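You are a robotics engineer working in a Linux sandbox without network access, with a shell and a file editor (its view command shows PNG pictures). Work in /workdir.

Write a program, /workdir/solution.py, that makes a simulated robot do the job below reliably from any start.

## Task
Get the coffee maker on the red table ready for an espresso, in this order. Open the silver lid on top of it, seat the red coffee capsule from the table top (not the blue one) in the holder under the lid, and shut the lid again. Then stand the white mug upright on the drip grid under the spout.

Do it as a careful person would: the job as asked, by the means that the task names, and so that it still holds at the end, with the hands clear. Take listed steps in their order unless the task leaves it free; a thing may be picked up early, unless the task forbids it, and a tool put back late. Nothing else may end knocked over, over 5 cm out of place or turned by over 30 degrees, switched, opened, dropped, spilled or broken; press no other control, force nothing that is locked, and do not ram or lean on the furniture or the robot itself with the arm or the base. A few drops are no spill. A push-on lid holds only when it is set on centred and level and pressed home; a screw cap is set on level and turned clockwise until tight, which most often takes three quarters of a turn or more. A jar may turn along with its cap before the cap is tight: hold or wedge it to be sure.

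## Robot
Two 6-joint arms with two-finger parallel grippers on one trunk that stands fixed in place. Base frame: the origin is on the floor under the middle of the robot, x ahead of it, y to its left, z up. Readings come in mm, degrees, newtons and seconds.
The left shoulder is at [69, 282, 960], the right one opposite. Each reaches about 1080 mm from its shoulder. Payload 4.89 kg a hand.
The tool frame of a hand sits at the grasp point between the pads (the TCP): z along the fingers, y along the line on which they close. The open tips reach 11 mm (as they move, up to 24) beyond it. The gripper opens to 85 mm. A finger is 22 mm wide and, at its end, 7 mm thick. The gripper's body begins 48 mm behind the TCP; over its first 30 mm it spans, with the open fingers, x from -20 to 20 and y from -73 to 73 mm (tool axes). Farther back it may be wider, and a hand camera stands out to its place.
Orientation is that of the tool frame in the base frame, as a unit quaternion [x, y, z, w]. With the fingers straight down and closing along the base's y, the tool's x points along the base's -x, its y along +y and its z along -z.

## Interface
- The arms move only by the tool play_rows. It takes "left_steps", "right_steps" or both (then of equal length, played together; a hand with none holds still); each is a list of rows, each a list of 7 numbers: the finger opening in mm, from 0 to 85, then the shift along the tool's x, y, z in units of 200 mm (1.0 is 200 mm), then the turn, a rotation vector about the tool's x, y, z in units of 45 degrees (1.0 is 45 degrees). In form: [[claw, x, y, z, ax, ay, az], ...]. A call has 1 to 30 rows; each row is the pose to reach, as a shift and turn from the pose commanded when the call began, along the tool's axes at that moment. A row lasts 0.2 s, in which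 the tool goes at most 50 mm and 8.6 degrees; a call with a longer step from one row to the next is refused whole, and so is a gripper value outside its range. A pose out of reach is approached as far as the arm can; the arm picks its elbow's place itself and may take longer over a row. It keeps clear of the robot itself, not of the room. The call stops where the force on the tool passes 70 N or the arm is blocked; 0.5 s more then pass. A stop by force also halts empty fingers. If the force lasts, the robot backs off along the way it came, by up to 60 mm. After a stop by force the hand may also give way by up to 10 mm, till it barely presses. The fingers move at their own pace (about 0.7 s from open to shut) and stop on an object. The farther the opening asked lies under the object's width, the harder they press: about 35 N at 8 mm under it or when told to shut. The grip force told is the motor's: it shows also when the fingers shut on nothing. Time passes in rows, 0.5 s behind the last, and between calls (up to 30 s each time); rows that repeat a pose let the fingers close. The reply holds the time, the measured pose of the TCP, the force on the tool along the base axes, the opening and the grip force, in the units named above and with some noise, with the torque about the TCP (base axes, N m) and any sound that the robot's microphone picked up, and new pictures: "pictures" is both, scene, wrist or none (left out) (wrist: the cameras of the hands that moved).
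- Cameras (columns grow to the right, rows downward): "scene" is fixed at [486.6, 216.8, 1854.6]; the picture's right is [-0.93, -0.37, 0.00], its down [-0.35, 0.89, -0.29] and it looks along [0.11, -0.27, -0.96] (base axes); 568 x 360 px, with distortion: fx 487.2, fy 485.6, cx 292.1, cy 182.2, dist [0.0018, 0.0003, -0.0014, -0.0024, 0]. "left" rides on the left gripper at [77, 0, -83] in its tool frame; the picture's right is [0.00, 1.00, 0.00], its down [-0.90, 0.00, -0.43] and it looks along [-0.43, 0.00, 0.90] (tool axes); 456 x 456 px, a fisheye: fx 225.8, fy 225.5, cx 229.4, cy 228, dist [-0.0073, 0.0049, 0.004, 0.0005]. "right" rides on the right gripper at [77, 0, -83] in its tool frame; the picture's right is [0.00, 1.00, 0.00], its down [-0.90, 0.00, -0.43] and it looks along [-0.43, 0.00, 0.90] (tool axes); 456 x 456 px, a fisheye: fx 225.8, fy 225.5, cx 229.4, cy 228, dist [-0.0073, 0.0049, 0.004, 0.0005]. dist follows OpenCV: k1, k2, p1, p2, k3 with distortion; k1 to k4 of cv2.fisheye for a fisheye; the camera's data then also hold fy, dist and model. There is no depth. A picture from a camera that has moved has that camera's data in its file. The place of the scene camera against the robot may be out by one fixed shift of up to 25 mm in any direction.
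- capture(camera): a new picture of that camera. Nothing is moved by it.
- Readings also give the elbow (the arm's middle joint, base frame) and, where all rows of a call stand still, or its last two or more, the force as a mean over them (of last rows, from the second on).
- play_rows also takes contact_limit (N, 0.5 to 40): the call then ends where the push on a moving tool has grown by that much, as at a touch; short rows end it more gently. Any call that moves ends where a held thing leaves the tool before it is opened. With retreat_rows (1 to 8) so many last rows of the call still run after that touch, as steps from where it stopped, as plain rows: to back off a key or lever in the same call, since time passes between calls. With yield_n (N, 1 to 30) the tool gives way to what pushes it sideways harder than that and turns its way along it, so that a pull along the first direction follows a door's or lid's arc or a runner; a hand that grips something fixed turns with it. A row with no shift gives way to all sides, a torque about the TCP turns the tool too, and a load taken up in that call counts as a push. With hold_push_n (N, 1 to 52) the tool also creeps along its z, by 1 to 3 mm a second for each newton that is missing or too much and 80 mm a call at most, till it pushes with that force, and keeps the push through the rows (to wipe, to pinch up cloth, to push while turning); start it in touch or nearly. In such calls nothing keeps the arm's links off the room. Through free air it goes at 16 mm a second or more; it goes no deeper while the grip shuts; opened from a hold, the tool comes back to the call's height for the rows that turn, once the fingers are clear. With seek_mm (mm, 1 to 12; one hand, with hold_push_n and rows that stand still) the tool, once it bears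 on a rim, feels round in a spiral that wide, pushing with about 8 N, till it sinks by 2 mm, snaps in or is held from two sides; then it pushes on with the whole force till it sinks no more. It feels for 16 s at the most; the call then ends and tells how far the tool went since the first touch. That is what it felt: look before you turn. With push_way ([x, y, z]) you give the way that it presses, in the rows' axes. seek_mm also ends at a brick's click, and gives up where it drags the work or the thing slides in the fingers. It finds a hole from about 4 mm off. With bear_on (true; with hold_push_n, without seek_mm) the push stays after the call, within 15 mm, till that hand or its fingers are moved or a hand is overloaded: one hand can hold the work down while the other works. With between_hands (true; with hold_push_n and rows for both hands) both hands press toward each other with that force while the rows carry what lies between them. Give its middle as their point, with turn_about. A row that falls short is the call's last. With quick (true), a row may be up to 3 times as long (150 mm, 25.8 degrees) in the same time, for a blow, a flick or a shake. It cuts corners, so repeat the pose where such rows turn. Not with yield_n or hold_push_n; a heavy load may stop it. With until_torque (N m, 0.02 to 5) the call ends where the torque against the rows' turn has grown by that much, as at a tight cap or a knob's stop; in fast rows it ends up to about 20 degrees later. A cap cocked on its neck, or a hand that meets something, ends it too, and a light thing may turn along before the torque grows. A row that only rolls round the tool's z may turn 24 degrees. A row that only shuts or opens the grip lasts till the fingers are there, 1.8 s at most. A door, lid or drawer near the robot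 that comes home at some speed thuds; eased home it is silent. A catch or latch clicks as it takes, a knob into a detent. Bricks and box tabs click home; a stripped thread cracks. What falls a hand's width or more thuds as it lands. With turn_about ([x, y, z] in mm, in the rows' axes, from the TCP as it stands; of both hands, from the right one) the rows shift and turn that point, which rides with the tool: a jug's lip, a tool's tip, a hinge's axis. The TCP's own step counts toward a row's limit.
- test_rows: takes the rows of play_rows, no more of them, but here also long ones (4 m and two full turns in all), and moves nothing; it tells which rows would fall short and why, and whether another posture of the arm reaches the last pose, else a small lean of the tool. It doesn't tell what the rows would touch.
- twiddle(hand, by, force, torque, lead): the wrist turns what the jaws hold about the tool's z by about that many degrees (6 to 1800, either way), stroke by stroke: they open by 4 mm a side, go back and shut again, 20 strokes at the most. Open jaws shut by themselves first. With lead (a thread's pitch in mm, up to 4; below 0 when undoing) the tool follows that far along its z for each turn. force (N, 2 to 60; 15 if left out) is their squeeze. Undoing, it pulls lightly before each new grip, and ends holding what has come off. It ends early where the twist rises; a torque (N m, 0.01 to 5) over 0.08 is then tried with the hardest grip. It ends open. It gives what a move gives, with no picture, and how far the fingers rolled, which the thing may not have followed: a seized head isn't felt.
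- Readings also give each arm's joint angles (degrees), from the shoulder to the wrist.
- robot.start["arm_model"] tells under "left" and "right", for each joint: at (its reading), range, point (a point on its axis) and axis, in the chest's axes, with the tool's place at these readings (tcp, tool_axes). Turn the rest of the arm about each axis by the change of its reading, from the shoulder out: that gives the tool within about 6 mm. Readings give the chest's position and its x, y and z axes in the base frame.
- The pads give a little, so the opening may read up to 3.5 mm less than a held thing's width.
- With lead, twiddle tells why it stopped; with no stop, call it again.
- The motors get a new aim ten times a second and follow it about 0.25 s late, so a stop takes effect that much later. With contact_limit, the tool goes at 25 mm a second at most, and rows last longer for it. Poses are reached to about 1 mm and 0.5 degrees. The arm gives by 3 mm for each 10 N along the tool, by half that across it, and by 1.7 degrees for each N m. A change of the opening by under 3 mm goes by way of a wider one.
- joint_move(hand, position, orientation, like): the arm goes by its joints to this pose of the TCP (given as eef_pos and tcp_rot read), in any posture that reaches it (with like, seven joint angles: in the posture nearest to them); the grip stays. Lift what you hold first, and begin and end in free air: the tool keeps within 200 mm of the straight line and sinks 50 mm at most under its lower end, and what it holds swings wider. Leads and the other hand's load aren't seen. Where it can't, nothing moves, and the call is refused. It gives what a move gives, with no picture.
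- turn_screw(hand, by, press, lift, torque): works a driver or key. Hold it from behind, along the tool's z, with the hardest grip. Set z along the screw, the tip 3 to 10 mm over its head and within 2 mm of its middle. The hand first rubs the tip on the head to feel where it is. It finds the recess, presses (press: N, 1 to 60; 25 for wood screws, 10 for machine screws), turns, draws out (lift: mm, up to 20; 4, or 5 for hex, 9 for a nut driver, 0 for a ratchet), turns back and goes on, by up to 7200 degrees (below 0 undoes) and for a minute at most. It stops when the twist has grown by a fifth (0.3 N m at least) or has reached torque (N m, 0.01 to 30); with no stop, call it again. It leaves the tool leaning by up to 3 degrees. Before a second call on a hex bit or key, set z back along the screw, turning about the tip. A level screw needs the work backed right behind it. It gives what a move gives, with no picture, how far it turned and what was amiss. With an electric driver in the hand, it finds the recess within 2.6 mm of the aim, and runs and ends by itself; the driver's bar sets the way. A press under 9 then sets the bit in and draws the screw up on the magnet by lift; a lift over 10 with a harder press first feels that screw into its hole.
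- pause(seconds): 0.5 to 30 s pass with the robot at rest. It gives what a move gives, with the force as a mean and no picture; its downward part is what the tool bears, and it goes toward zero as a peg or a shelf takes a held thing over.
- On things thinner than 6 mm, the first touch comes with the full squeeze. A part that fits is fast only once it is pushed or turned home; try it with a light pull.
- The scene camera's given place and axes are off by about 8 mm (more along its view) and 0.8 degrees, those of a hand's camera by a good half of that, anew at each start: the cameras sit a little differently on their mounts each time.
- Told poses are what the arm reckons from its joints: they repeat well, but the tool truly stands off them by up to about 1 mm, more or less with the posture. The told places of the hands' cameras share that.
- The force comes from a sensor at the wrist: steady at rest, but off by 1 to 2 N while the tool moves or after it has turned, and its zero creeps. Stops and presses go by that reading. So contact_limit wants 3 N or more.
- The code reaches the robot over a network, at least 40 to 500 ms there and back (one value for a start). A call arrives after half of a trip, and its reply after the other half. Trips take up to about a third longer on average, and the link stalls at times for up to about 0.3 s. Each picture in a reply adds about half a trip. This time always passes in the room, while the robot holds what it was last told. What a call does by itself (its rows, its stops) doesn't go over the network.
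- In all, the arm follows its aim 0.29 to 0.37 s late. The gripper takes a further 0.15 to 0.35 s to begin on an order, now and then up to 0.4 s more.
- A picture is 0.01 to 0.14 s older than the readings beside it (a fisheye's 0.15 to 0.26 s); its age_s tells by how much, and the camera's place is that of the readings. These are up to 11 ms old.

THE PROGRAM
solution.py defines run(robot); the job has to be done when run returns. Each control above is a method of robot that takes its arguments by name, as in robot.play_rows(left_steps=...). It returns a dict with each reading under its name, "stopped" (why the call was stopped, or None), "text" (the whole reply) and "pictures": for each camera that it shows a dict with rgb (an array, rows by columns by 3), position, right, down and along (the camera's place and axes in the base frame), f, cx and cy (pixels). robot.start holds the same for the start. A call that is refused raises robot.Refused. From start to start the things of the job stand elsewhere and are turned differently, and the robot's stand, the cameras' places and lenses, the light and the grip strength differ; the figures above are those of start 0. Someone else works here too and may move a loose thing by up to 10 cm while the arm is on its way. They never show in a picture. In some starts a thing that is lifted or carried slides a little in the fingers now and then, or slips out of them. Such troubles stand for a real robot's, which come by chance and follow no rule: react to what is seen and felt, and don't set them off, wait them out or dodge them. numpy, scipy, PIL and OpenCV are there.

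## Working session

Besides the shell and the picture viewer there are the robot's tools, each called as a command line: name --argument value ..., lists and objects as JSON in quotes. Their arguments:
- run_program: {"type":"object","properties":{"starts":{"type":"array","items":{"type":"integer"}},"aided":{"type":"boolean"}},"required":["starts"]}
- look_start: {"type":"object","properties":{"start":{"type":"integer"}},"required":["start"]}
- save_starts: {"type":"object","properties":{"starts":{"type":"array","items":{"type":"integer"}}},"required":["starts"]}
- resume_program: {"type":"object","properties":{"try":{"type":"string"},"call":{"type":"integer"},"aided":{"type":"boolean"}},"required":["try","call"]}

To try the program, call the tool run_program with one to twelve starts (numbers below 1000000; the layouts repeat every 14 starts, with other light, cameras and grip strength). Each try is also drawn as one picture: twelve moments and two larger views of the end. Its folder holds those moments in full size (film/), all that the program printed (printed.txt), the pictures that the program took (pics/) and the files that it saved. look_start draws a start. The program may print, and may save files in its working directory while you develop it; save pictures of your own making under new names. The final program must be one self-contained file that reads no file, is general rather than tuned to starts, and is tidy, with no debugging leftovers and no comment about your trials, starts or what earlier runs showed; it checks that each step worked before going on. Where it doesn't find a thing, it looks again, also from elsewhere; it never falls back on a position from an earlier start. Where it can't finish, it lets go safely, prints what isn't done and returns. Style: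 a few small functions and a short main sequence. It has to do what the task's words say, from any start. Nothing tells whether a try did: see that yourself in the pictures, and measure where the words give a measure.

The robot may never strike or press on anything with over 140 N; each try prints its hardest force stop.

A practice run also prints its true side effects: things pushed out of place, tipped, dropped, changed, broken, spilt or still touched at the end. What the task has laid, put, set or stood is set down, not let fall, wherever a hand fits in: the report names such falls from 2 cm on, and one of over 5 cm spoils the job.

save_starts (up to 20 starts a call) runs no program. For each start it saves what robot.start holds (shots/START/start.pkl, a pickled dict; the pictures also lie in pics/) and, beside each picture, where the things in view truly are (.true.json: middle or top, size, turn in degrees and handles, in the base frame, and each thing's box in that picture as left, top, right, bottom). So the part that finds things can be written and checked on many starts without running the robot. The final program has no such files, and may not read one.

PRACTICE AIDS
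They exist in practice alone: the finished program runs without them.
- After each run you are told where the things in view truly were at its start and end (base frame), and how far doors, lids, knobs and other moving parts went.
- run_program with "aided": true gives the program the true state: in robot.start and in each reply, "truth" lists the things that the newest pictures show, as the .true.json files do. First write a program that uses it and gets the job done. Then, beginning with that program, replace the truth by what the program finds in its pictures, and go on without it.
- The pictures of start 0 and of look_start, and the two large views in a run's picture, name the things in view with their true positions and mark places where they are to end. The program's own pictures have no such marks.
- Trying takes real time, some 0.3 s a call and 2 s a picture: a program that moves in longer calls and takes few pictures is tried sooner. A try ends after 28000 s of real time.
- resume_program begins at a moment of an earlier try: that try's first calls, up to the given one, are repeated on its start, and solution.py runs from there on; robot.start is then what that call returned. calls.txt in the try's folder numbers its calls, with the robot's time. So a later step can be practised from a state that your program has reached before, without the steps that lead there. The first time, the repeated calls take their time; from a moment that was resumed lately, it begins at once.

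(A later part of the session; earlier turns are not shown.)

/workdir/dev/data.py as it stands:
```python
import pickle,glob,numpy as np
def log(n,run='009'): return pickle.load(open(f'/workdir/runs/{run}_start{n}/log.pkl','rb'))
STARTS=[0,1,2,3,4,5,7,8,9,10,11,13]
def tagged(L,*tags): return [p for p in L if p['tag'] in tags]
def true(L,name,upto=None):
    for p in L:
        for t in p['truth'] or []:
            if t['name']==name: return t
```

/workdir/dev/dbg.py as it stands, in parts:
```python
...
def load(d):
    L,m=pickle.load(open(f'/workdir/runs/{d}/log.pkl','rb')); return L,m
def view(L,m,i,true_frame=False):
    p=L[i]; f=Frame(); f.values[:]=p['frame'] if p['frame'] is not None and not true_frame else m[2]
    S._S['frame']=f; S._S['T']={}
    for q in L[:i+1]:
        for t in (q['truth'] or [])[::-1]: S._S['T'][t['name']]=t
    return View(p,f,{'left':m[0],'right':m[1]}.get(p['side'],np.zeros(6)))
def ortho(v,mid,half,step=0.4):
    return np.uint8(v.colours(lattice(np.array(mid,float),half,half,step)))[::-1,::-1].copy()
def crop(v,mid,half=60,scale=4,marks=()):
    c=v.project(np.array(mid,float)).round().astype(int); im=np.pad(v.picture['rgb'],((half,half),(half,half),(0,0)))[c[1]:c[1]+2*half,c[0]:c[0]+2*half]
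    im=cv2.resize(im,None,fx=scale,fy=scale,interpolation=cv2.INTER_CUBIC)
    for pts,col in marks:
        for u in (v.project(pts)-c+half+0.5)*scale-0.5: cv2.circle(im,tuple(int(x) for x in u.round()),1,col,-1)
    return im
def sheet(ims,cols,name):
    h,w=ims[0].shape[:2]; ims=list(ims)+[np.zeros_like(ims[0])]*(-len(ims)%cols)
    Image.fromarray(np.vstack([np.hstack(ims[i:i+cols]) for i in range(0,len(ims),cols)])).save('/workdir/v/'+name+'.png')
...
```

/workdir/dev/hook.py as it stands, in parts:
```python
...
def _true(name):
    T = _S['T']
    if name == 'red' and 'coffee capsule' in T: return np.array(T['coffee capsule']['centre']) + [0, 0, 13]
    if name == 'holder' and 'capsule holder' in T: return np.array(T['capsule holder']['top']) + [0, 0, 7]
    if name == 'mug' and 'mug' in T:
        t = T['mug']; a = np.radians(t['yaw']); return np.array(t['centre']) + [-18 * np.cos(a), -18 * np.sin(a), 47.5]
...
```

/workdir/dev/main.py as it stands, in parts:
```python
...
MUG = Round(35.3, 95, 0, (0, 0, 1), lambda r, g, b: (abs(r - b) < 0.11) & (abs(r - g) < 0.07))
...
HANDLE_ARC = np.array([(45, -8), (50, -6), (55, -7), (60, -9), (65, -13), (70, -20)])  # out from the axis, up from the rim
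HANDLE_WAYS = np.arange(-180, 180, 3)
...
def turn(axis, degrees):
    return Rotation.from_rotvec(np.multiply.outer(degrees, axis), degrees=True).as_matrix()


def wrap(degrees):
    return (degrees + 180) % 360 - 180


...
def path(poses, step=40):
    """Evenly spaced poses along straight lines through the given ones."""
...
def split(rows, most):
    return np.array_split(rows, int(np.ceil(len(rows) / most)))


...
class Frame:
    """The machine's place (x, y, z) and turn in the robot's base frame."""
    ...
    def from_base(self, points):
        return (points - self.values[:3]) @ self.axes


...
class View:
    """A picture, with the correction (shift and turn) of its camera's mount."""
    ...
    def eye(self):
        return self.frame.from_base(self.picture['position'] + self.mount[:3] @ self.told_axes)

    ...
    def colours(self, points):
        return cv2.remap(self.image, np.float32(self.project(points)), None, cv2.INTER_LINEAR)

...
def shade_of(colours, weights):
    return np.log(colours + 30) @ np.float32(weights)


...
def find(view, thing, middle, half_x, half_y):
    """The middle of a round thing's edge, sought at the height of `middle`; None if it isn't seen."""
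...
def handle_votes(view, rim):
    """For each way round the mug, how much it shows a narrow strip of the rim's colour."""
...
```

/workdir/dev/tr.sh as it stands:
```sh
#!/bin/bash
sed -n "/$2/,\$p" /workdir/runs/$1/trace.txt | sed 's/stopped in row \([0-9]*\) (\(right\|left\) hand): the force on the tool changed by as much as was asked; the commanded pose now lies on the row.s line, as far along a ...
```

run_program --starts '[15,17,21,20,29,30,31,32]' --aided true

```text
start 15: the program ran to its end; ended at 357 s after 146 calls; force stops 0; side effects: none; picture: runs/014_start15/film.png
truly, at the start (base frame, mm): coffee maker lid middle [828.0, 135.0, 1003.0], turned to -0.0 degrees (shut 0.0, open 100.0); coffee capsule middle [855.0, -34.0, 734.0], turned -95.0 degrees; mug middle [850.0, -275.0, 769.0], turned -164.0 degrees; coffee maker cup stand top [808.0, 134.0, 732.0], turned -90.0 degrees
truly, at the end (base frame, mm): coffee maker lid middle [828.0, 135.0, 1004.0], turned to 0.9 degrees (shut 0.0, open 100.0); mug middle [812.0, 151.0, 780.0], turned 72.0 degrees
truly, parts that move: coffee maker lid turns from 0 (shut) to 100 (open) degrees: -0 at the start, -0 to 97.8 on the way, 0.9 at the end; lungo button slides from 0 (shut) to 2 (open) mm: -0 at the start, -0 to -0 on the way, -0 at the end; espresso button slides from 0 (shut) to 2 (open) mm: -0 at the start, -0 to -0 on the way, -0 at the end; yellow bottle lamp button slides from 0 (shut) to 2 (open) mm: -0 at the start, -0 to -0 on the way, -0 at the end; upper red drawer slides from 0 (shut) to 240 (open) mm: 0 at the start, 0 to 0 on the way, 0 at the end; lower red drawer slides from 0 (shut) to 240 (open) mm: 0 at the start, 0 to 0 on the way, 0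 at the end
cal [ 0.3 -0.2 -0.8 -0.1] | red [ -39. -169.] [ 1.  -0.4] | lid 0.7 True [ 0.4 -0.2 -0.7 -0. ] 0.9 | mug [ -27. -405.] [0.5 0.3] h -165 -164.0 | mug [ -86. -379.] [-0.   1.1] h 129 126.0 | mug [ -87. -379.] [0.3 0.4] h 72 67.0

start 17: the program ran to its end; ended at 386 s after 192 calls; force stops 0; side effects: none; picture: runs/014_start17/film.png
truly, at the start (base frame, mm): coffee maker lid middle [728.0, 135.0, 1003.0], turned to -0.0 degrees (shut 0.0, open 100.0); coffee capsule middle [750.0, -3.0, 734.0], turned -158.0 degrees; mug middle [807.0, -211.0, 769.0], turned -119.0 degrees; coffee maker cup stand top [708.0, 134.0, 732.0], turned -90.0 degrees
truly, at the end (base frame, mm): coffee maker lid middle [727.0, 135.0, 1004.0], turned to 0.9 degrees (shut 0.0, open 100.0); mug middle [716.0, 151.0, 780.0], turned 68.0 degrees; coffee maker cup stand top [708.0, 134.0, 732.0], turned -90.0 degrees
truly, parts that move: coffee maker lid turns from 0 (shut) to 100 (open) degrees: -0 at the start, -0 to 97 on the way, 0.9 at the end; lungo button slides from 0 (shut) to 2 (open) mm: -0 at the start, -0 to -0 on the way, -0 at the end; espresso button slides from 0 (shut) to 2 (open) mm: -0 at the start, -0 to -0 on the way, -0 at the end; yellow bottle lamp button slides from 0 (shut) to 2 (open) mm: -0 at the start, -0 to -0 on the way, -0 at the end; upper red drawer slides from 0 (shut) to 240 (open) mm: 0 at the start, 0 to 0 on the way, 0 at the end; lower red drawer slides from 0 (shut) to 240 (open) mm: 0 at the start, 0 to 0 on the way, 0 at the end
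cal [-1.1 -0.1  1.7  0.1] | red [ -45. -138.] [-0.5  0.3] | lid 0.6 True [-1.2 -0.2  1.8  0.2] 0.9 | mug [  21. -330.] [-0.3  0.2] h 21 -119.0 |   move right [  20.8 -329.7 -207.   -20.     0.     0. ] off [ 0.2  0.2 19. ] gap 84.8 F [0.8, -0.1, 1.0] guard 5 stopped in row 7: T | mug [  20. -330.] [-0.4  0.2] h 21 -119.0 |   move right [  20.5 -329.5 -207.5  -20.     0.     0. ] off [-0.   0.4 18.5] gap 85.3 F [-0.6, 1.2, 1.8] guard 5 stopped in row 7: T | mug [  20. -330.] [-0.4  0.3] h 21 -118.0 |   move right [  20.5 -329.8 -207.   -20.     0.     0. ] off [ 0.2 -0.1 19. ] gap 84.8 F [0.0, -0.1, 0.8] guard 5 stopped in row 7: T | mug [  20. -330.] [-0.2  0. ] h 21 -118.0 |   move right [  20.5 -329.8 -207.6  -20.     0.     0. ] off [ 0.1  0.2 18.4] gap 85.3 F [-0.6, 1.1, 1.3] guard 5 stopped in row 7: T | mug [  20. -330.] [-0.2  0.3] h -120 -118.0 | mug [ -88. -330.] [-0.3  0.9] h 7

start 21: the program ran to its end; ended at 294 s after 130 calls; force stops 0; side effects: none; picture: runs/014_start21/film.png
truly, at the start (base frame, mm): coffee maker lid middle [778.0, 185.0, 1003.0], turned to -0.0 degrees (shut 0.0, open 100.0); coffee capsule middle [752.0, -8.0, 734.0], turned 0.0 degrees; mug middle [805.0, -206.0, 769.0], turned -96.0 degrees; coffee maker cup stand top [758.0, 184.0, 732.0], turned -90.0 degrees
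truly, at the end (base frame, mm): coffee maker lid middle [777.0, 185.0, 1004.0], turned to 0.9 degrees (shut 0.0, open 100.0); mug middle [764.0, 200.0, 780.0], turned 67.0 degrees; coffee maker cup stand top [758.0, 184.0, 732.0], turned -90.0 degrees
truly, parts that move: coffee maker lid turns from 0 (shut) to 100 (open) degrees: -0 at the start, -0 to 97 on the way, 0.9 at the end; lungo button slides from 0 (shut) to 2 (open) mm: -0 at the start, -0 to -0 on the way, -0 at the end; espresso button slides from 0 (shut) to 2 (open) mm: -0 at the start, -0 to -0 on the way, -0 at the end; yellow bottle lamp button slides from 0 (shut) to 2 (open) mm: -0 at the start, -0 to -0 on the way, -0 at the end; upper red drawer slides from 0 (shut) to 240 (open) mm: 0 at the start, 0 to 0 on the way, 0 at the end; lower red drawer slides from 0 (shut) to 240 (open) mm: 0 at the start, 0 to 0 on the way, 0 at the end
cal [-1.2 -0.4  1.7 -0.4] | red [ -90. -193.] [-0.1  0.7] | lid 0.8 True [-1.4 -0.4  1.7 -0.3] 0.9 | mug [ -35. -372.] [-0.   1.3] h -99 -96.0 | mug [ -87. -368.] [0.1 1.5] h 78 74.0

start 20: the program ran to its end; ended at 297 s after 128 calls; force stops 0; side effects: none; picture: runs/014_start20/film.png
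truly, at the start (base frame, mm): coffee maker lid middle [828.0, 235.0, 1003.0], turned to -0.0 degrees (shut 0.0, open 100.0); coffee capsule middle [852.0, 61.0, 734.0], turned -1.0 degrees; mug middle [853.0, -92.0, 769.0], turned -129.0 degrees; coffee maker cup stand top [808.0, 234.0, 732.0], turned -90.0 degrees
truly, at the end (base frame, mm): coffee maker lid middle [827.0, 235.0, 1004.0], turned to 0.9 degrees (shut 0.0, open 100.0); mug middle [812.0, 251.0, 780.0], turned 71.0 degrees; coffee maker cup stand top [808.0, 234.0, 732.0], turned -90.0 degrees
truly, parts that move: coffee maker lid turns from 0 (shut) to 100 (open) degrees: -0 at the start, -0 to 96.3 on the way, 0.9 at the end; lungo button slides from 0 (shut) to 2 (open) mm: -0 at the start, -0 to -0 on the way, -0 at the end; espresso button slides from 0 (shut) to 2 (open) mm: -0 at the start, -0 to -0 on the way, -0 at the end; yellow bottle lamp button slides from 0 (shut) to 2 (open) mm: -0 at the start, -0 to -0 on the way, -0 at the end; upper red drawer slides from 0 (shut) to 240 (open) mm: 0 at the start, 0 to 0 on the way, 0 at the end; lower red drawer slides from 0 (shut) to 240 (open) mm: 0 at the start, 0 to 0 on the way, 0 at the end
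cal [-1.4 -0.5  1.6 -0.4] | red [ -41. -173.] [-0.3  0.4] |   move right [-91.5  -1.9  73.5  14.   37.    0. ] off [34.4 23.1 15.6] gap 85.2 F [0.3, -0.4, -0.3] guard None  | lid 0.8 True [-2.  -1.1  1.7 -0.4] 0.9 | mug [ -27. -311.] [-0.  1.] h -132 -129.0 | mug [ -88. -308.] [-0.3  1. ] h 78 74.0

start 29: the program ran to its end; ended at 392 s after 156 calls; force stops 0; side effects: none; picture: runs/014_start29/film.png
truly, at the start (base frame, mm): coffee maker lid middle [828.0, 135.0, 1003.0], turned to -0.0 degrees (shut 0.0, open 100.0); coffee capsule middle [855.0, -34.0, 734.0], turned -95.0 degrees; mug middle [850.0, -275.0, 769.0], turned -164.0 degrees; coffee maker cup stand top [808.0, 134.0, 732.0], turned -90.0 degrees
truly, at the end (base frame, mm): coffee maker lid middle [827.0, 135.0, 1004.0], turned to 0.9 degrees (shut 0.0, open 100.0); mug middle [813.0, 150.0, 780.0], turned 67.0 degrees
truly, parts that move: coffee maker lid turns from 0 (shut) to 100 (open) degrees: -0 at the start, -0 to 96.2 on the way, 0.9 at the end; lungo button slides from 0 (shut) to 2 (open) mm: -0 at the start, -0 to -0 on the way, -0 at the end; espresso button slides from 0 (shut) to 2 (open) mm: -0 at the start, -0 to -0 on the way, -0 at the end; yellow bottle lamp button slides from 0 (shut) to 2 (open) mm: -0 at the start, -0 to -0 on the way, -0 at the end; upper red drawer slides from 0 (shut) to 240 (open) mm: 0 at the start, 0 to 0 on the way, 0 at the end; lower red drawer slides from 0 (shut) to 240 (open) mm: 0 at the start, 0 to 0 on the way, 0 at the end
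cal [-0.9 -0.5  0.5 -0.9] | red [ -36. -169.] [0.5 0.4] | red [  19. -105.] [-0.6  0.9] | lid 0.9 True [-2.3 -0.7  0.6 -0.7] 0.9 | mug [ -21. -404.] [-0.1  0.4] h -168 -164.0 | mug [ -88. -379.] [0.7 0.4] h 78 75.0

start 30: the program ran to its end; ended at 325 s after 141 calls; force stops 0; side effects: none; picture: runs/014_start30/film.png
truly, at the start (base frame, mm): coffee maker lid middle [778.0, 185.0, 1003.0], turned to -0.0 degrees (shut 0.0, open 100.0); coffee capsule middle [735.0, -10.0, 734.0], turned 95.0 degrees; mug middle [762.0, -219.0, 769.0], turned -14.0 degrees; coffee maker cup stand top [758.0, 184.0, 732.0], turned -90.0 degrees
truly, at the end (base frame, mm): coffee maker lid middle [778.0, 185.0, 1004.0], turned to 0.9 degrees (shut 0.0, open 100.0); mug middle [766.0, 200.0, 780.0], turned 66.0 degrees; coffee maker cup stand top [758.0, 184.0, 732.0], turned -90.0 degrees
truly, parts that move: coffee maker lid turns from 0 (shut) to 100 (open) degrees: -0 at the start, -0 to 98.2 on the way, 0.9 at the end; espresso button slides from 0 (shut) to 2 (open) mm: -0 at the start, -0 to -0 on the way, -0 at the end; lungo button slides from 0 (shut) to 2 (open) mm: -0 at the start, -0 to -0 on the way, -0 at the end; yellow bottle lamp button slides from 0 (shut) to 2 (open) mm: -0 at the start, -0 to -0 on the way, -0 at the end; upper red drawer slides from 0 (shut) to 240 (open) mm: 0 at the start, 0 to 0 on the way, 0 at the end; lower red drawer slides from 0 (shut) to 240 (open) mm: 0 at the start, 0 to 0 on the way, 0 at the end; repeller button slides from 0 (shut) to 2 (open) mm: -0 at the start, -0 to -0 on the way, -0 at the end
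cal [ 0.6 -0.5 -1.3 -0.3] | red [-109. -196.] [ 0.7 -0.6] | lid 1.1 True [ 0.3 -0.8 -1.4 -0.3] 0.9 | mug [ -98. -400.] [ 0.9 -0.5] h -18 -14.0 | mug [ -86. -381.] [ 0.3 -0.6] h 78 74.0 | mug [ -88. -322.] [0.7 0.2] h 75 71.0

start 31: the program ran to its end; ended at 394 s after 202 calls; force stops 0; side effects: none; picture: runs/014_start31/film.png
truly, at the start (base frame, mm): coffee maker lid middle [728.0, 135.0, 1003.0], turned to -0.0 degrees (shut 0.0, open 100.0); coffee capsule middle [750.0, -3.0, 734.0], turned -158.0 degrees; mug middle [807.0, -211.0, 769.0], turned -119.0 degrees; coffee maker cup stand top [708.0, 134.0, 732.0], turned -90.0 degrees
truly, at the end (base frame, mm): coffee maker lid middle [728.0, 135.0, 1004.0], turned to 0.9 degrees (shut 0.0, open 100.0); mug middle [807.0, -212.0, 769.0], turned -118.0 degrees; coffee maker cup stand top [708.0, 134.0, 732.0], turned -90.0 degrees; coffee cup middle [971.0, -216.0, 762.0], turned -68.0 degrees; coffee capsule middle [830.0, -50.0, 735.0], turned -90.0 degrees; yellow bottle lamp button middle [984.0, -29.0, 1035.0], slid to -0.0 (shut 0.0, open 2.0); woven table mat middle [854.0, -76.0, 698.0], turned -90.0 degrees; saucer middle [965.0, -200.0, 731.0], turned -90.0 degrees; yellow bottle lamp middle [984.0, -29.0, 878.0], turned -70.0 degrees; lungo button middle [894.0, 105.0, 1028.0], slid to -0.0 (shut 0.0, open 2.0); capsule coffee maker middle [837.0, 135.0, 873.0], turned -90.0 degrees; upper red drawer middle [794.0, -50.0, 599.0], slid to 0.0 (shut 0.0, open 240.0); espresso button middle [894.0, 165.0, 1027.0], slid to -0.0 (shut 0.0, open 2.0); water tank middle [975.0, 134.0, 852.0], turned -90.0 degrees; drip grid middle [709.0, 134.0, 729.0], turned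 -90.0 degrees; drip pan middle [709.0, 134.0, 727.0], turned -90.0 degrees
truly, parts that move: coffee maker lid turns from 0 (shut) to 100 (open) degrees: -0 at the start, -0 to 97.2 on the way, 0.9 at the end; espresso button slides from 0 (shut) to 2 (open) mm: -0 at the start, -0 to -0 on the way, -0 at the end; lungo button slides from 0 (shut) to 2 (open) mm: -0 at the start, -0 to -0 on the way, -0 at the end; yellow bottle lamp button slides from 0 (shut) to 2 (open) mm: -0 at the start, -0 to -0 on the way, -0 at the end; upper red drawer slides from 0 (shut) to 240 (open) mm: 0 at the start, 0 to 0 on the way, 0 at the end; lower red drawer slides from 0 (shut) to 240 (open) mm: 0 at the start, 0 to 0 on the way, 0 at the end
Not done: stand the mug on the grid (the mug did not come to stand on the grid).
cal [ 0.2  0.1 -1.5 -0.5] | red [ -43. -138.] [0.9 0.2] | lid 1.4 True [-0.9  0.1 -1.5 -0.4] 0.9 | mug [  25. -330.] [ 1.1 -0.1] h 21 -119.0 |   move right [  24.8 -329.9 -203.7  -20.     0.     0. ] off [-0.4  0.3 22.3] gap 85.1 F [-0.1, 0.1, 1.8] guard 5 stopped in row 5: T | mug [  25. -330.] [ 1.1 -0.2] h 24 -119.0 |   move right [  25.7 -330.6 -203.9  -20.     0.     0. ] off [ 0.6 -0.2 22.1] gap 85.1 F [-0.1, 0.7, 0.8] guard 5 stopped in row 5: T | mug [  25. -330.] [ 1.1 -0.2] h 24 -119.0 |   move right [  25.  -330.2 -203.6  -20.     0.     0. ] off [-0.1  0.2 22.4] gap 85.1 F [-0.3, 1.6, 1.6] guard 5 stopped in row 5: T | mug [  25. -330.] [ 0.8 -0.2] h 24 -119.0 |   move right [  24.9 -330.  -203.8  -20.     0.     0. ] off [ 0.1  0.4 22.2] gap 85.1 F [-0.5, 0.2, 0.8] guard 5 stopped in row 5: T | mug [  25. -330.] [ 1.5 -0.5] h 24 -118.0 |   move right [  25.3 -330.4 -203.5  -

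start 32: the program ran to its end; ended at 392 s after 158 calls; force stops 0; side effects: none; picture: runs/014_start32/film.png
truly, at the start (base frame, mm): coffee maker lid middle [778.0, 185.0, 1003.0], turned to -0.0 degrees (shut 0.0, open 100.0); coffee capsule middle [753.0, 41.0, 734.0], turned -47.0 degrees; mug middle [849.0, -184.0, 770.0], turned -50.0 degrees; coffee maker cup stand top [758.0, 184.0, 732.0], turned -90.0 degrees
truly, at the end (base frame, mm): coffee maker lid middle [778.0, 185.0, 1004.0], turned to 0.9 degrees (shut 0.0, open 100.0); mug middle [764.0, 201.0, 780.0], turned 70.0 degrees; coffee maker cup stand top [759.0, 184.0, 732.0], turned -90.0 degrees
truly, parts that move: coffee maker lid turns from 0 (shut) to 100 (open) degrees: -0 at the start, -0 to 98.2 on the way, 0.9 at the end; lungo button slides from 0 (shut) to 2 (open) mm: -0 at the start, -0 to -0 on the way, -0 at the end; espresso button slides from 0 (shut) to 2 (open) mm: -0 at the start, -0 to -0 on the way, -0 at the end; yellow bottle lamp button slides from 0 (shut) to 2 (open) mm: -0 at the start, -0 to -0 on the way, -0 at the end; upper red drawer slides from 0 (shut) to 240 (open) mm: 0 at the start, 0 to 0 on the way, 0 at the end; lower red drawer slides from 0 (shut) to 240 (open) mm: 0 at the start, 0 to 0 on the way, 0 at the end
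cal [ 0.9 -0.  -1.1 -0.4] | red [ -90. -144.] [1.1 0.6] |   move right [ -93.1 -145.  -266.2   20.    37.     0. ] off [0.3 0.3 2.4] gap 68.4 F [0.7, -1.2, -0.2] guard 5 stopped in row 11: T | red [ -52. -197.] [1.4 0.9] | lid 0.7 True [ 0.1 -0.1 -1.  -0.3] 0.9 | mug [  -5. -354.] [1.9 0.8] h -51 -50.0 | mug [ -87. -349.] [1.2 0.6] h 75 70.0 | mug [ -98. -150.] [0.8 0.8] h 66 65.0
```

```bash
cd /workdir/dev; cat > t25.py <<'E'
from dbg import *
ims=[]
for d in '014_start31','014_start17':
    L,m=load(d)
    for i in 11,12,16,17:
        v=view(L,m,i); rim=v.frame.from_base(S._true('mug')); rim[2]=-208
        vo=handle_votes(v,rim); w=(v.eye - rim)[2] / np.linalg.norm(v.eye - rim) ** 3
        print(d,i,v.eye.round(),HANDLE_WAYS[vo.argmax()],(vo.max()/w).round(3),(vo[abs(wrap(HANDLE_WAYS+119))<6].max()/w).round(3),w*1e5)
        ims.append(ortho(v,rim-8*Z,100,0.6))
sheet(ims,4,'a')
E
python3 t25.py; ./tr.sh 014_start20 'grip right 60' | head -8; ./tr.sh 014_start32 'DONE open' | head -32;  ./tr.sh 014_start32 'DONE shut' | grep -E 'load|held|grip'
```

```text
014_start31 11 [-261. -288.  106.] 45 0.092 0.07 0.40768165307960147
014_start31 12 [-111. -204. -101.] 87 0.039 0.0 1.1098631025015593
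014_start31 16 [-260. -288.  106.] 45 0.117 0.044 0.4063869005949297
014_start31 17 [ -67. -353.  -31.] 21 0.25 0.074 2.1888244947949773
014_start17 11 [-255. -287.  112.] 42 0.144 0.08 0.41709538890837916
014_start17 12 [-116. -204. -110.] 93 0.051 0.0 1.0554548467611746
014_start17 16 [-255. -287.  112.] 42 0.143 0.072 0.4171719997295429
014_start17 17 [ -65. -349.  -25.] 21 0.207 0.186 2.189439102678316
 149 grip right 60 60.8
 151 move right [-89.9 -0.9 14.5 14. 37. 0. ] off [ 0.6 -0.1 -0. ] gap 60.8 F [0.5, -0.1, -0.1] 
 152 move right [-91.5 -1.9 73.5 14. 37. 0. ] off [34.4 23.1 15.6] gap 85.2 F [0.3, -0.4, -0.3] 
 152 find red [-78.9 0.8 -39. ] score 0.76 share 1.00 r 22.9 OK err [-2.4 0.9 2.6] pic 14
 156 move right [-249.2 -330.4 100.6 0. 10. 0. ] off [ 0.8 -0.4 0.6] gap 85.2 F [1.7, -1.7, 0.4] 
 156 DONE seat the red capsule
 160 move left [ 21.3 0.2 198.8 0. 32. 0. ] off [-0.2 0.2 -0.3] gap 0.0 F [-0.6, 0.1, -1.4] 
 163 move left [ 37.4 0.2 149.5 0. 32. 0. ] off [0.9 0.2 0.4] gap 0.0 F [-0.5, 0.0, 0.7] guard 6 
 118 DONE open the lid
 120 move right [-169.7 -289.5 41.4 0. 10. 0. ] off [ 0. 0.5 -0.3] gap 85.2 F [0.9, 0.6, 0.8] 
 120 find red [ -89.4 -143.8 -277. ] score 0.83 share 1.00 r 22.8 OK err [ 1.5 0.8 -1.1] pic 11
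 120 find mug [ -5.6 -355.2 -208. ] score 0.80 share 1.00 r 35.1 OK err [-0.6 0. -2.6] pic 11
 120 clearest [ -89.4 -143.8 -162. 30. 22. 0. ] [ -89.4 -143.8 -162. 30. 22. 0. ] cost 43
 125 move right [ -89.8 -144.3 -162. 30. 22. 0. ] off [-0.4 -0.5 -0. ] gap 85.2 F [-0.2, 0.3, 1.7] 
 125 find red [ -89.8 -144. -277. ] score 0.69 share 1.00 r 22.9 OK err [ 1.1 0.6 -1.1] pic 12
 125 find mug [-112.5 -98.1 -208. ] score 0.43 share 0.38 r 35.1 no err [-105.7 257.8 -2.6] pic 12
 125 red [ -90. -144.] [1.1 0.6]
 125 clearest [ -93.4 -145.3 -268.6 20. 37. 0. ] [ -93.4 -145.3 -168.6 20. 37. 0. ] cost 90
 129 move right [ -93.7 -144.9 -167.1 20. 37. 0. ] off [-0.3 0.4 0.9] gap 68.4 F [0.2, -0.4, 1.2] 
 133 move right [ -93.1 -145.3 -233.8 20. 37. 0. ] off [ 0.3 -0. -0.2] gap 68.1 F [0.0, 0.6, 0.7] guard 6 
 137 move right [ -93.1 -145. -266.2 20. 37. 0. ] off [0.3 0.3 2.4] gap 68.4 F [0.7, -1.2, -0.2] guard 5 stopped in row 11: T
 140 move right [ -93.2 -144.9 -152.8 20. 37. 0. ] off [-0.1 0.1 0.2] gap 68.4 F [0.3, -1.0, -0.5] 
 143 move right [-170.4 -290.3 41.5 0. 10. 0. ] off [-0.7 -0.3 -0.2] gap 85.2 F [0.2, -0.3, -2.4] 
 143 find red [ -51.5 -196.9 -277. ] score 0.79 share 1.00 r 22.9 OK err [ 2. 1.5 -1.1] pic 14
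 143 find mug [ -5.6 -354.8 -208. ] score 0.79 share 0.98 r 35.1 OK err [-0.7 0.4 -2.6] pic 14
 143 clearest [ -51.5 -196.9 -162. 15. 12. 0. ] [ -51.5 -196.9 -162. 15. 12. 0. ] cost 0
 148 move right [ -50.7 -197.8 -162.5 15. 12. 0. ] off [ 0.8 -1. -0.5] gap 85.2 F [0.3, -0.6, -1.7] 
 148 find red [ -52. -197.5 -277. ] score 0.68 share 1.00 r 23.0 OK err [ 1.4 0.9 -1.1] pic 15
 148 find mug [ -5.6 -354.5 -208. ] score 0.82 share 1.00 r 35.5 OK err [-0.7 0.7 -2.6] pic 15
 148 red [ -52. -197.] [1.4 0.9]
 148 clearest [ -55.8 -198.1 -268.6 10. 37. 0. ] [ -55.8 -198.1 -168.6 10. 37. 0. ] cost 88
 152 move right [ -55.4 -198.9 -167.2 10. 37. 0. ] off [ 0.4 -0.7 0.8] gap 68.4 F [0.5, -0.5, -0.3] 
 156 move right [ -55.8 -197.3 -234. 10. 37. 0. ] off [ 0. 0.9 -0.4] gap 68.1 F [0.5, -0.3, 0.0] guard 6 
 160 move right [ -55.9 -198.1 -268.6 10. 37. 0. ] off [-0.1 0.1 -0. ] gap 68.1 F [-1.1, -0.3, -0.6] guard 5 
 161 load [-0.9, -0.2, -0.3]
 163 grip right 35 46.5
 165 move right [ -55.8 -198.3 -169. 10. 37. 0. ] off [ 0.1 -0.2 -0.5] gap 46.5 F [-0.6, -0.2, -0.4] held [10. 0.6 17.4] tilt 1
 169 move right [ -95.2 -170.5 -0. 14. 37. 0. ] off [-0.5 0.4 -0.4] gap 46.5 F [-0.2, -0.2, -1.0] held [ 9.9 0.3 17.4] tilt 1
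 178 move right [-80. -1.1 -2.9 14. 37. 0. ] off [-0.3 -0.2 0.7] gap 46.5 F [-0.8, -0.1, 0.1] guard 8 held [10.2 0.1 17.3] tilt 1
 180 move right [-80. -1.2 -19.4 14. 37. 0. ] off [ 0. -0.1 0.2] gap 46.5 F [0.1, 0.0, 0.1] guard 5 held [10.6 0.2 17.7] tilt 1
 241 load [-0.2, 0.2, 0.4]
 243 grip right 66 79.2
 245 move right [ -4.1 -353.8 -208.4 -60. 0. 0. ] off [ 0.5 0.7 -0.4] gap 79.2 F [-0.8, -0.1, -3.7] guard 10 held [-17. 3.2 28.6] tilt 0
 246 load [-1.1, 0.0, -3.3]
 250 move right [ -63.5 -352. -208.3 -60. 0. 0. ] off [-0.2 -1. -0.2] gap 79.2 F [0.7, -0.6, -2.9] guard 10 held [-17.4 3.3 27.6] tilt 0
 252 load [0.8, -0.9, -2.9]
 255 move right [ -86.6 -349.4 -208.2 -39.8 0. 0. ] off [ 0.4 0.6 -0.2] gap 79.2 F [-0.5, 1.1, -2.1] guard 10 held [-17.1 3.9 27.8] tilt 0
 256 load [-0.5, 1.3, -2.1]
 259 move right [ -87. -350.3 -207.8 -6.2 0. 0. ] off [-0. -0.3 0.2] gap 79.2 F [-0.4, -1.2, -1.8] guard 10 held [-17.7 3.7 28.2] tilt 1
 260 load [-0.2, -0.6, -1.7]
 262 move right [ -86.8 -350.4 -207.7 27.4 0. 0. ] off [ 0.2 -0.4 0.3] gap 79.2 F [-0.4, 0.0, -1.6] guard 10 held [-17.3 3.6 28.3] tilt 0
 264 load [-0.3, 0.2, -2.0]
 266 move right [ -87.3 -349.2 -208.3 61. 0. 0. ] off [-0.3 0.8 -0.3] gap 79.2 F [-0.5, 0.1, -1.8] guard 10 held [-18.4 3.1 27.8] tilt 0
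 268 load [-0.5, 0.2, -1.8]
 269 move right [ -87.1 -349.4 -214. 61. 0. 0. ] off [ 0.2 -0.2 0. ] gap 79.2 F [0.3, 0.3, -2.3] guard 5 held [-17.8 3. 27.9] tilt 0
 272 move right [ -87.5 -350.1 -225.6 61. 0. 0. ] off [-0.2 -0.9 10.4] gap 79.2 F [-1.1, -0.8, -2.3] guard 4 stopped in row 9: T held [-18.1 3.9 28.3] tilt 0
 274 grip right 85 85.2
 296 load [0.4, -0.2, -0.4]
 298 grip right 66 79.2
 300 move right [ -89.3 -350.1 -205.2 30. 62. 0. ] off [-0. 0.1 -0.6] gap 79.2 F [-0.1, 0.3, -4.2] guard 10 held [16.6 11.7 25.9] tilt 0
 301 load [0.0, 0.0, -4.1]
 305 move right [ -91.9 -291.7 -204.9 28.5 62. 0. ] off [0.4 0.2 0.1] gap 79.2 F [0.0, -0.7, -2.5] guard 10 held [16.9 11.6 25.8] tilt 0
 307 load [-0.1, -0.6, -2.5]
 310 move right [ -95.2 -245.3 -204.8 27.4 62. 0. ] off [-0.6 -0. 0.1] gap 79.2 F [-0.5, 0.5, -3.0] guard 10 held [16.2 12.5 25.4] tilt 0
 311 load [0.4, 0.3, -3.2]
 315 move right [ -96.8 -198.9 -204.3 26.5 62. 0. ] off [ 0.2 -0.2 0.5] gap 79.2 F [-0.2, -1.0, -3.3] guard 10 held [16.8 12. 25.6] tilt 0
 316 load [-0.4, -1.4, -3.3]
 319 move right [ -99.1 -151.9 -205.1 25. 62. 0. ] off [ 0.3 0.2 -0.5] gap 79.2 F [0.5, 1.8, -1.8] guard 10 held [16.9 12.6 25.4] tilt 0
 321 load [0.6, 1.2, -1.4]
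 323 move right [ -99.4 -151.8 -215.3 25. 62. 0. ] off [-0.3 0.1 0.3] gap 79.2 F [-0.3, 0.8, -3.1] guard 5 held [16.7 12.4 25.4] tilt 0
 326 move right [ -99.1 -151.9 -227.7 25. 62. 0. ] off [0. 0. 9.9] gap 79.2 F [0.0, 0.1, -0.7] guard 4 stopped in row 10: T held [16.4 12.4 25.1] tilt 0
 327 grip right 85 85.2
 351 load [0.2, 0.2, 0.2]
 352 grip right 66 78.9
 355 move right [-100.8 -151.4 -205.4 21. 62. 0. ] off [-0.3 -0.3 -0.8] gap 78.9 F [0.0, 0.2, -3.9] guard 10 held [17.5 13.7 25.7] tilt 0
 356 load [-0.4, 0.4, -3.5]
 358 move right [ -98.8 -151.6 -204.5 25. 62. 0. ] off [0.6 0.5 0.1] gap 78.9 F [0.0, -0.8, -2.1] guard 10 held [17.6 13.1 25.7] tilt 0
 359 load [0.0, -0.9, -2.6]
 362 move right [-100.1 -152.1 -220.2 25. 62. 0. ] off [-0.7 0.1 0.4] gap 78.9 F [0.5, 0.2, -3.0] guard 4 held [17.7 12.9 25.7] tilt 0
 365 move right [ -99.2 -116.4 -204.4 25. 62. 0. ] off [ 0.2 -0.3 0.2] gap 78.9 F [-0.4, -0.6, -3.7] guard 10 held [17.6 12.9 25.9] tilt 0
 367 load [-0.1, -0.4, -3.6]
 371 move right [ -99. -56.3 -204.7 25. 62. 0. ] off [ 0.4 -0.2 -0.1] gap 78.9 F [0.1, 0.6, -2.7] guard 10 held [17.1 12.6 26. ] tilt 0
 372 load [-0.4, 0.5, -2.7]
 376 move right [ -89.1 -2.2 -204.9 25. 62. 0. ] off [ 0.3 -0.1 -0.3] gap 78.9 F [0.2, 0.3, -2.6] guard 10 held [17.2 12.8 25.6] tilt 0
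 377 load [0.3, 0.5, -2.3]
 380 move right [ -89.4 -2.3 -215.9 25. 62. 0. ] off [-0.3 -0.1 10.7] gap 78.9 F [-0.3, -0.3, -2.9] guard 4 stopped in row 8: T held [17. 14.2 25.5] tilt 0
 381 grip right 85 85.2
```

View /workdir/v/a.png

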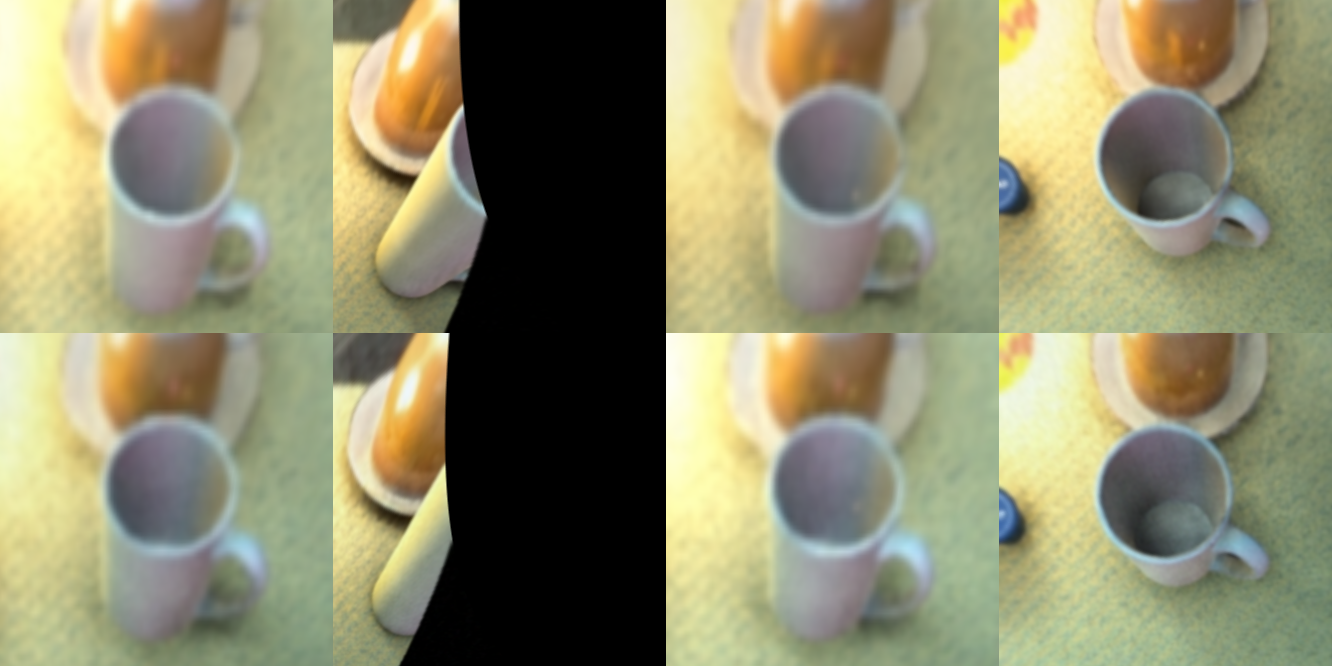

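```bash
cd /workdir/dev; cat > mkh.py <<'E'
from dbg import *
import os
D=[]
for d in sorted(glob.glob('../runs/01[1-9]_start*')+glob.glob('../runs/0[2-9]*_start*')):
    if not os.path.exists(d+'/log.pkl'): continue
    L,m=load(d.split('/')[-1]); seen=set()
    if not L[0]['truth']: continue
    for i,p in enumerate(L):
        if p['side']!='right' or i<11: continue
        v=view(L,m,i); t=[t for t in p['truth'] if t['name']=='mug']
        if not t or t[0]['centre'][2]>775: continue
        rim=v.frame.from_base(S._true('mug')); rim[2]=-208
        key=(*(v.eye/15).round(),round(t[0]['yaw']/10))
        if key in seen: continue
        seen.add(key)
        r=find(v,MUG,rim,20,20)
        if r is not None: D.append((d[8:],i,p,v.frame.values.copy(),v.mount.copy(),r,t[0]['yaw']))
pickle.dump(D,open('handles.pkl','wb')); print(len(D))
E
python3 mkh.py; cat > t26.py <<'E'
from dbg import *
D=pickle.load(open('handles.pkl','rb'))
V=[]
for d,i,p,f,m,r,y in D:
    F=Frame(); F.values[:]=f; V.append((d,i,View(p,F,m),r,y))
def evaluate(fn,name,show=False):
    far,close=[],[]
    for d,i,v,r,y in V:
        vo=fn(v,r); near=abs(wrap(HANDLE_WAYS-y))
        a,b=vo[near<=9].max(),vo[near>15].max(); e=v.eye-r
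        (close if np.linalg.norm(e)<240 else far).append(((a-b),a,b,d,i,y,HANDLE_WAYS[near>15][vo[near>15].argmax()],e.round()))
    for n,G in ('close',close),('far',far):
        mg=np.array([g[0] for g in G]); sc=np.median([g[1] for g in G])
        print(name,n,len(G),'wrong',(mg<0).sum(),'pct',np.round(np.percentile(mg/sc,[0,2,5,10,25,50]),2).tolist())
        if show and n=='close':
            for g in sorted(G,key=lambda g:g[0])[:show]: print('   ','%.2f %.2f %.2f'%g[:3],*g[3:])
def base(v,r): return handle_votes(v,r)/((v.eye - r)[2] / np.linalg.norm(v.eye - r) ** 3)
outward, sideways = turn(Z, HANDLE_WAYS) @ X, turn(Z, HANDLE_WAYS) @ Y
def mk(w,clip=.3,side=11,absw=0,arc=HANDLE_ARC,mode='mean'):
    def fn(v,rim):
        arcs = rim + arc[:, :1, None] * outward + arc[:, 1:, None] * Z
        f=lambda p: shade_of(v.colours(p),w)
        l,a,b,r=(f(arcs+k*sideways) for k in (side,2,-2,-side))
        rimf=np.median(f((rim+37*outward)[None]))
        lev = arcs + (v.eye - arcs) * (rim[2] - arcs[..., 2:]) / (v.eye[2] - arcs[..., 2:])
        vis = np.linalg.norm(lev - rim, axis=-1) > 41
        c=(a+b)/2
        vo=np.clip(c-(np.maximum(l,r) if mode=='max' else (l+r)/2),-clip,clip)+absw*np.clip(c-rimf,-.3,0)
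        return (vo*vis).sum(0)/(vis.sum(0)+1)
    return fn
if __name__=='__main__':
    evaluate(base,'base',6)
    for w in (0,-1,1),(-1,0,1),(-.5,-.5,1),(0,0,1),(-.3,-.3,1),(-.6,0,1),(0,-.6,1):
        for mode in 'max','mean':
            evaluate(mk(w,.2,11,.5,mode=mode),f'{w}{mode}')
E
python3 t26.py
```

```text
178
base close 96 wrong 23 pct [-0.76, -0.54, -0.31, -0.26, 0.08, 0.81]
    -0.16 -0.00 0.16 014_start17 18 -119.0 -24 [-67.  28. 101.]
    -0.13 0.10 0.23 011_start0 12 -140.0 -30 [-167.   61.  123.]
    -0.11 -0.01 0.10 011_start6 12 -129.0 -36 [-106.  165.  129.]
    -0.09 0.04 0.13 012_start0 12 -140.0 15 [-191.   77.   96.]
    -0.07 0.08 0.15 014_start31 18 -119.0 -24 [-73.  30.  97.]
    -0.07 0.04 0.11 013_start28 12 -140.0 15 [-183.   79.   91.]
base far 82 wrong 30 pct [-1.94, -1.64, -1.38, -0.82, -0.31, 0.73]
(0, -1, 1)max close 96 wrong 11 pct [-0.61, -0.46, -0.29, -0.09, 0.5, 0.89]
(0, -1, 1)max far 82 wrong 7 pct [-0.99, -0.16, -0.1, 0.04, 0.56, 0.94]
(0, -1, 1)mean close 96 wrong 12 pct [-0.54, -0.49, -0.34, -0.07, 0.34, 0.73]
(0, -1, 1)mean far 82 wrong 7 pct [-0.95, -0.52, -0.15, 0.2, 0.41, 0.62]
(-1, 0, 1)max close 96 wrong 5 pct [-0.33, -0.09, 0.02, 0.2, 0.91, 1.49]
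(-1, 0, 1)max far 82 wrong 2 pct [-0.35, 0.16, 0.37, 0.43, 0.81, 1.08]
(-1, 0, 1)mean close 96 wrong 9 pct [-0.82, -0.31, -0.17, 0.02, 0.41, 1.11]
(-1, 0, 1)mean far 82 wrong 5 pct [-0.77, -0.27, -0.03, 0.21, 0.48, 0.81]
(-0.5, -0.5, 1)max close 96 wrong 5 pct [-0.39, -0.21, -0.03, 0.24, 0.88, 1.52]
(-0.5, -0.5, 1)max far 82 wrong 2 pct [-0.43, -0.09, 0.25, 0.45, 0.73, 1.0]
(-0.5, -0.5, 1)mean close 96 wrong 9 pct [-0.64, -0.27, -0.07, 0.02, 0.42, 1.06]
(-0.5, -0.5, 1)mean far 82 wrong 6 pct [-0.57, -0.26, -0.1, 0.26, 0.47, 0.73]
(0, 0, 1)max close 96 wrong 8 pct [-0.73, -0.63, -0.39, 0.03, 0.47, 0.9]
(0, 0, 1)max far 82 wrong 3 pct [-1.23, -0.65, 0.23, 0.32, 0.81, 1.2]
(0, 0, 1)mean close 96 wrong 15 pct [-1.08, -0.37, -0.27, -0.15, 0.06, 0.48]
(0, 0, 1)mean far 82 wrong 7 pct [-1.21, -1.0, -0.03, 0.03, 0.25, 0.85]
(-0.3, -0.3, 1)max close 96 wrong 5 pct [-0.73, -0.48, 0.0, 0.29, 0.68, 1.32]
(-0.3, -0.3, 1)max far 82 wrong 3 pct [-0.8, -0.65, 0.26, 0.56, 0.88, 1.16]
(-0.3, -0.3, 1)mean close 96 wrong 6 pct [-1.11, -0.37, -0.06, 0.11, 0.37, 0.91]
(-0.3, -0.3, 1)mean far 82 wrong 3 pct [-1.26, -0.81, 0.13, 0.2, 0.43, 0.96]
(-0.6, 0, 1)max close 96 wrong 5 pct [-0.71, -0.46, -0.03, 0.29, 0.72, 1.36]
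(-0.6, 0, 1)max far 82 wrong 3 pct [-0.77, -0.58, 0.32, 0.63, 0.96, 1.19]
(-0.6, 0, 1)mean close 96 wrong 6 pct [-1.14, -0.34, -0.08, 0.06, 0.42, 0.89]
(-0.6, 0, 1)mean far 82 wrong 3 pct [-1.3, -0.71, 0.22, 0.25, 0.49, 0.97]
(0, -0.6, 1)max close 96 wrong 4 pct [-0.75, -0.51, 0.04, 0.18, 0.66, 1.22]
(0, -0.6, 1)max far 82 wrong 3 pct [-0.91, -0.72, 0.26, 0.46, 0.77, 1.1]
(0, -0.6, 1)mean close 96 wrong 6 pct [-1.07, -0.41, -0.02, 0.1, 0.37, 0.88]
(0, -0.6, 1)mean far 82 wrong 3 pct [-1.26, -0.91, 0.03, 0.15, 0.38, 0.85]
```

```bash
cd /workdir/dev; cat > t27.py <<'E'
from t26 import *
evaluate(mk((-.8,0,1),.15,11,.5,mode='max'),'x',12)
fn=mk((-.8,0,1),.15,11,.5,mode='max'); R=[]
for d,i,v,r,y in V:
    vo=fn(v,r); near=abs(wrap(HANDLE_WAYS-y)); R.append((vo[near<=9].max()-vo[near>15].max(),d,i,v,r,y))
R.sort(key=lambda x:x[0]); ims=[]
for m,d,i,v,r,y in R[:12]:
    o=turn(Z,y)@X; ims.append(crop(v,r-20*Z,int(225*105/np.linalg.norm(v.eye-r)),3,[(r+HANDLE_ARC[:,:1]*o+HANDLE_ARC[:,1:]*Z,(255,0,0))])); ims[-1]=cv2.resize(ims[-1],(340,340))
sheet(ims,4,'a')
# mean blueness in the handle's plane, from side-on views
acc=[]
for d,i,v,r,y in V:
    o=turn(Z,y)@X; e=(v.eye-r); e/=np.linalg.norm(e)
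    if abs(e@np.cross(Z,o))>.45:
        P=r+np.arange(30,95,.25)[None,:,None]*o+np.arange(10,-95,-.25)[:,None,None]*Z; acc.append(v.colours(P))
print(len(acc)); im=np.uint8(np.median(acc,0)); im[::40]=0; im[:,::40]=0; Image.fromarray(im).resize((520,840)).save('../v/b.png')
E
python3 t27.py
```

```text
x close 96 wrong 6 pct [-1.0, -0.38, -0.03, 0.25, 0.95, 1.65]
    -0.11 -0.11 0.00 013_start21 12 -96.0 -69 [-143.  157.  110.]
    -0.06 -0.02 0.04 012_start8 12 -94.0 -45 [-139.  120.  111.]
    -0.04 -0.01 0.03 013_start25 17 -63.0 -33 [-140.  145.  119.]
    -0.04 -0.01 0.03 013_start26 17 -49.0 -30 [-162.   51.  109.]
    -0.01 0.00 0.01 013_start26 12 -49.0 -33 [-128.  145.  110.]
    -0.00 0.04 0.05 011_start6 12 -129.0 -54 [-106.  165.  129.]
    0.00 0.13 0.12 013_start17 18 -119.0 84 [ -4. -72. 107.]
    0.00 0.13 0.12 012_start6 18 -129.0 57 [-16. -80. 115.]
    0.00 0.13 0.12 014_start17 30 -118.0 87 [-16. -70. 102.]
    0.02 0.13 0.11 014_start20 18 -129.0 57 [-13. -76. 106.]
    0.04 0.06 0.03 012_start0 12 -140.0 15 [-191.   77.   96.]
    0.06 0.07 0.01 013_start28 12 -140.0 15 [-183.   79.   91.]
x far 82 wrong 3 pct [-1.02, -0.37, 0.38, 0.73, 0.93, 1.2]
64
```

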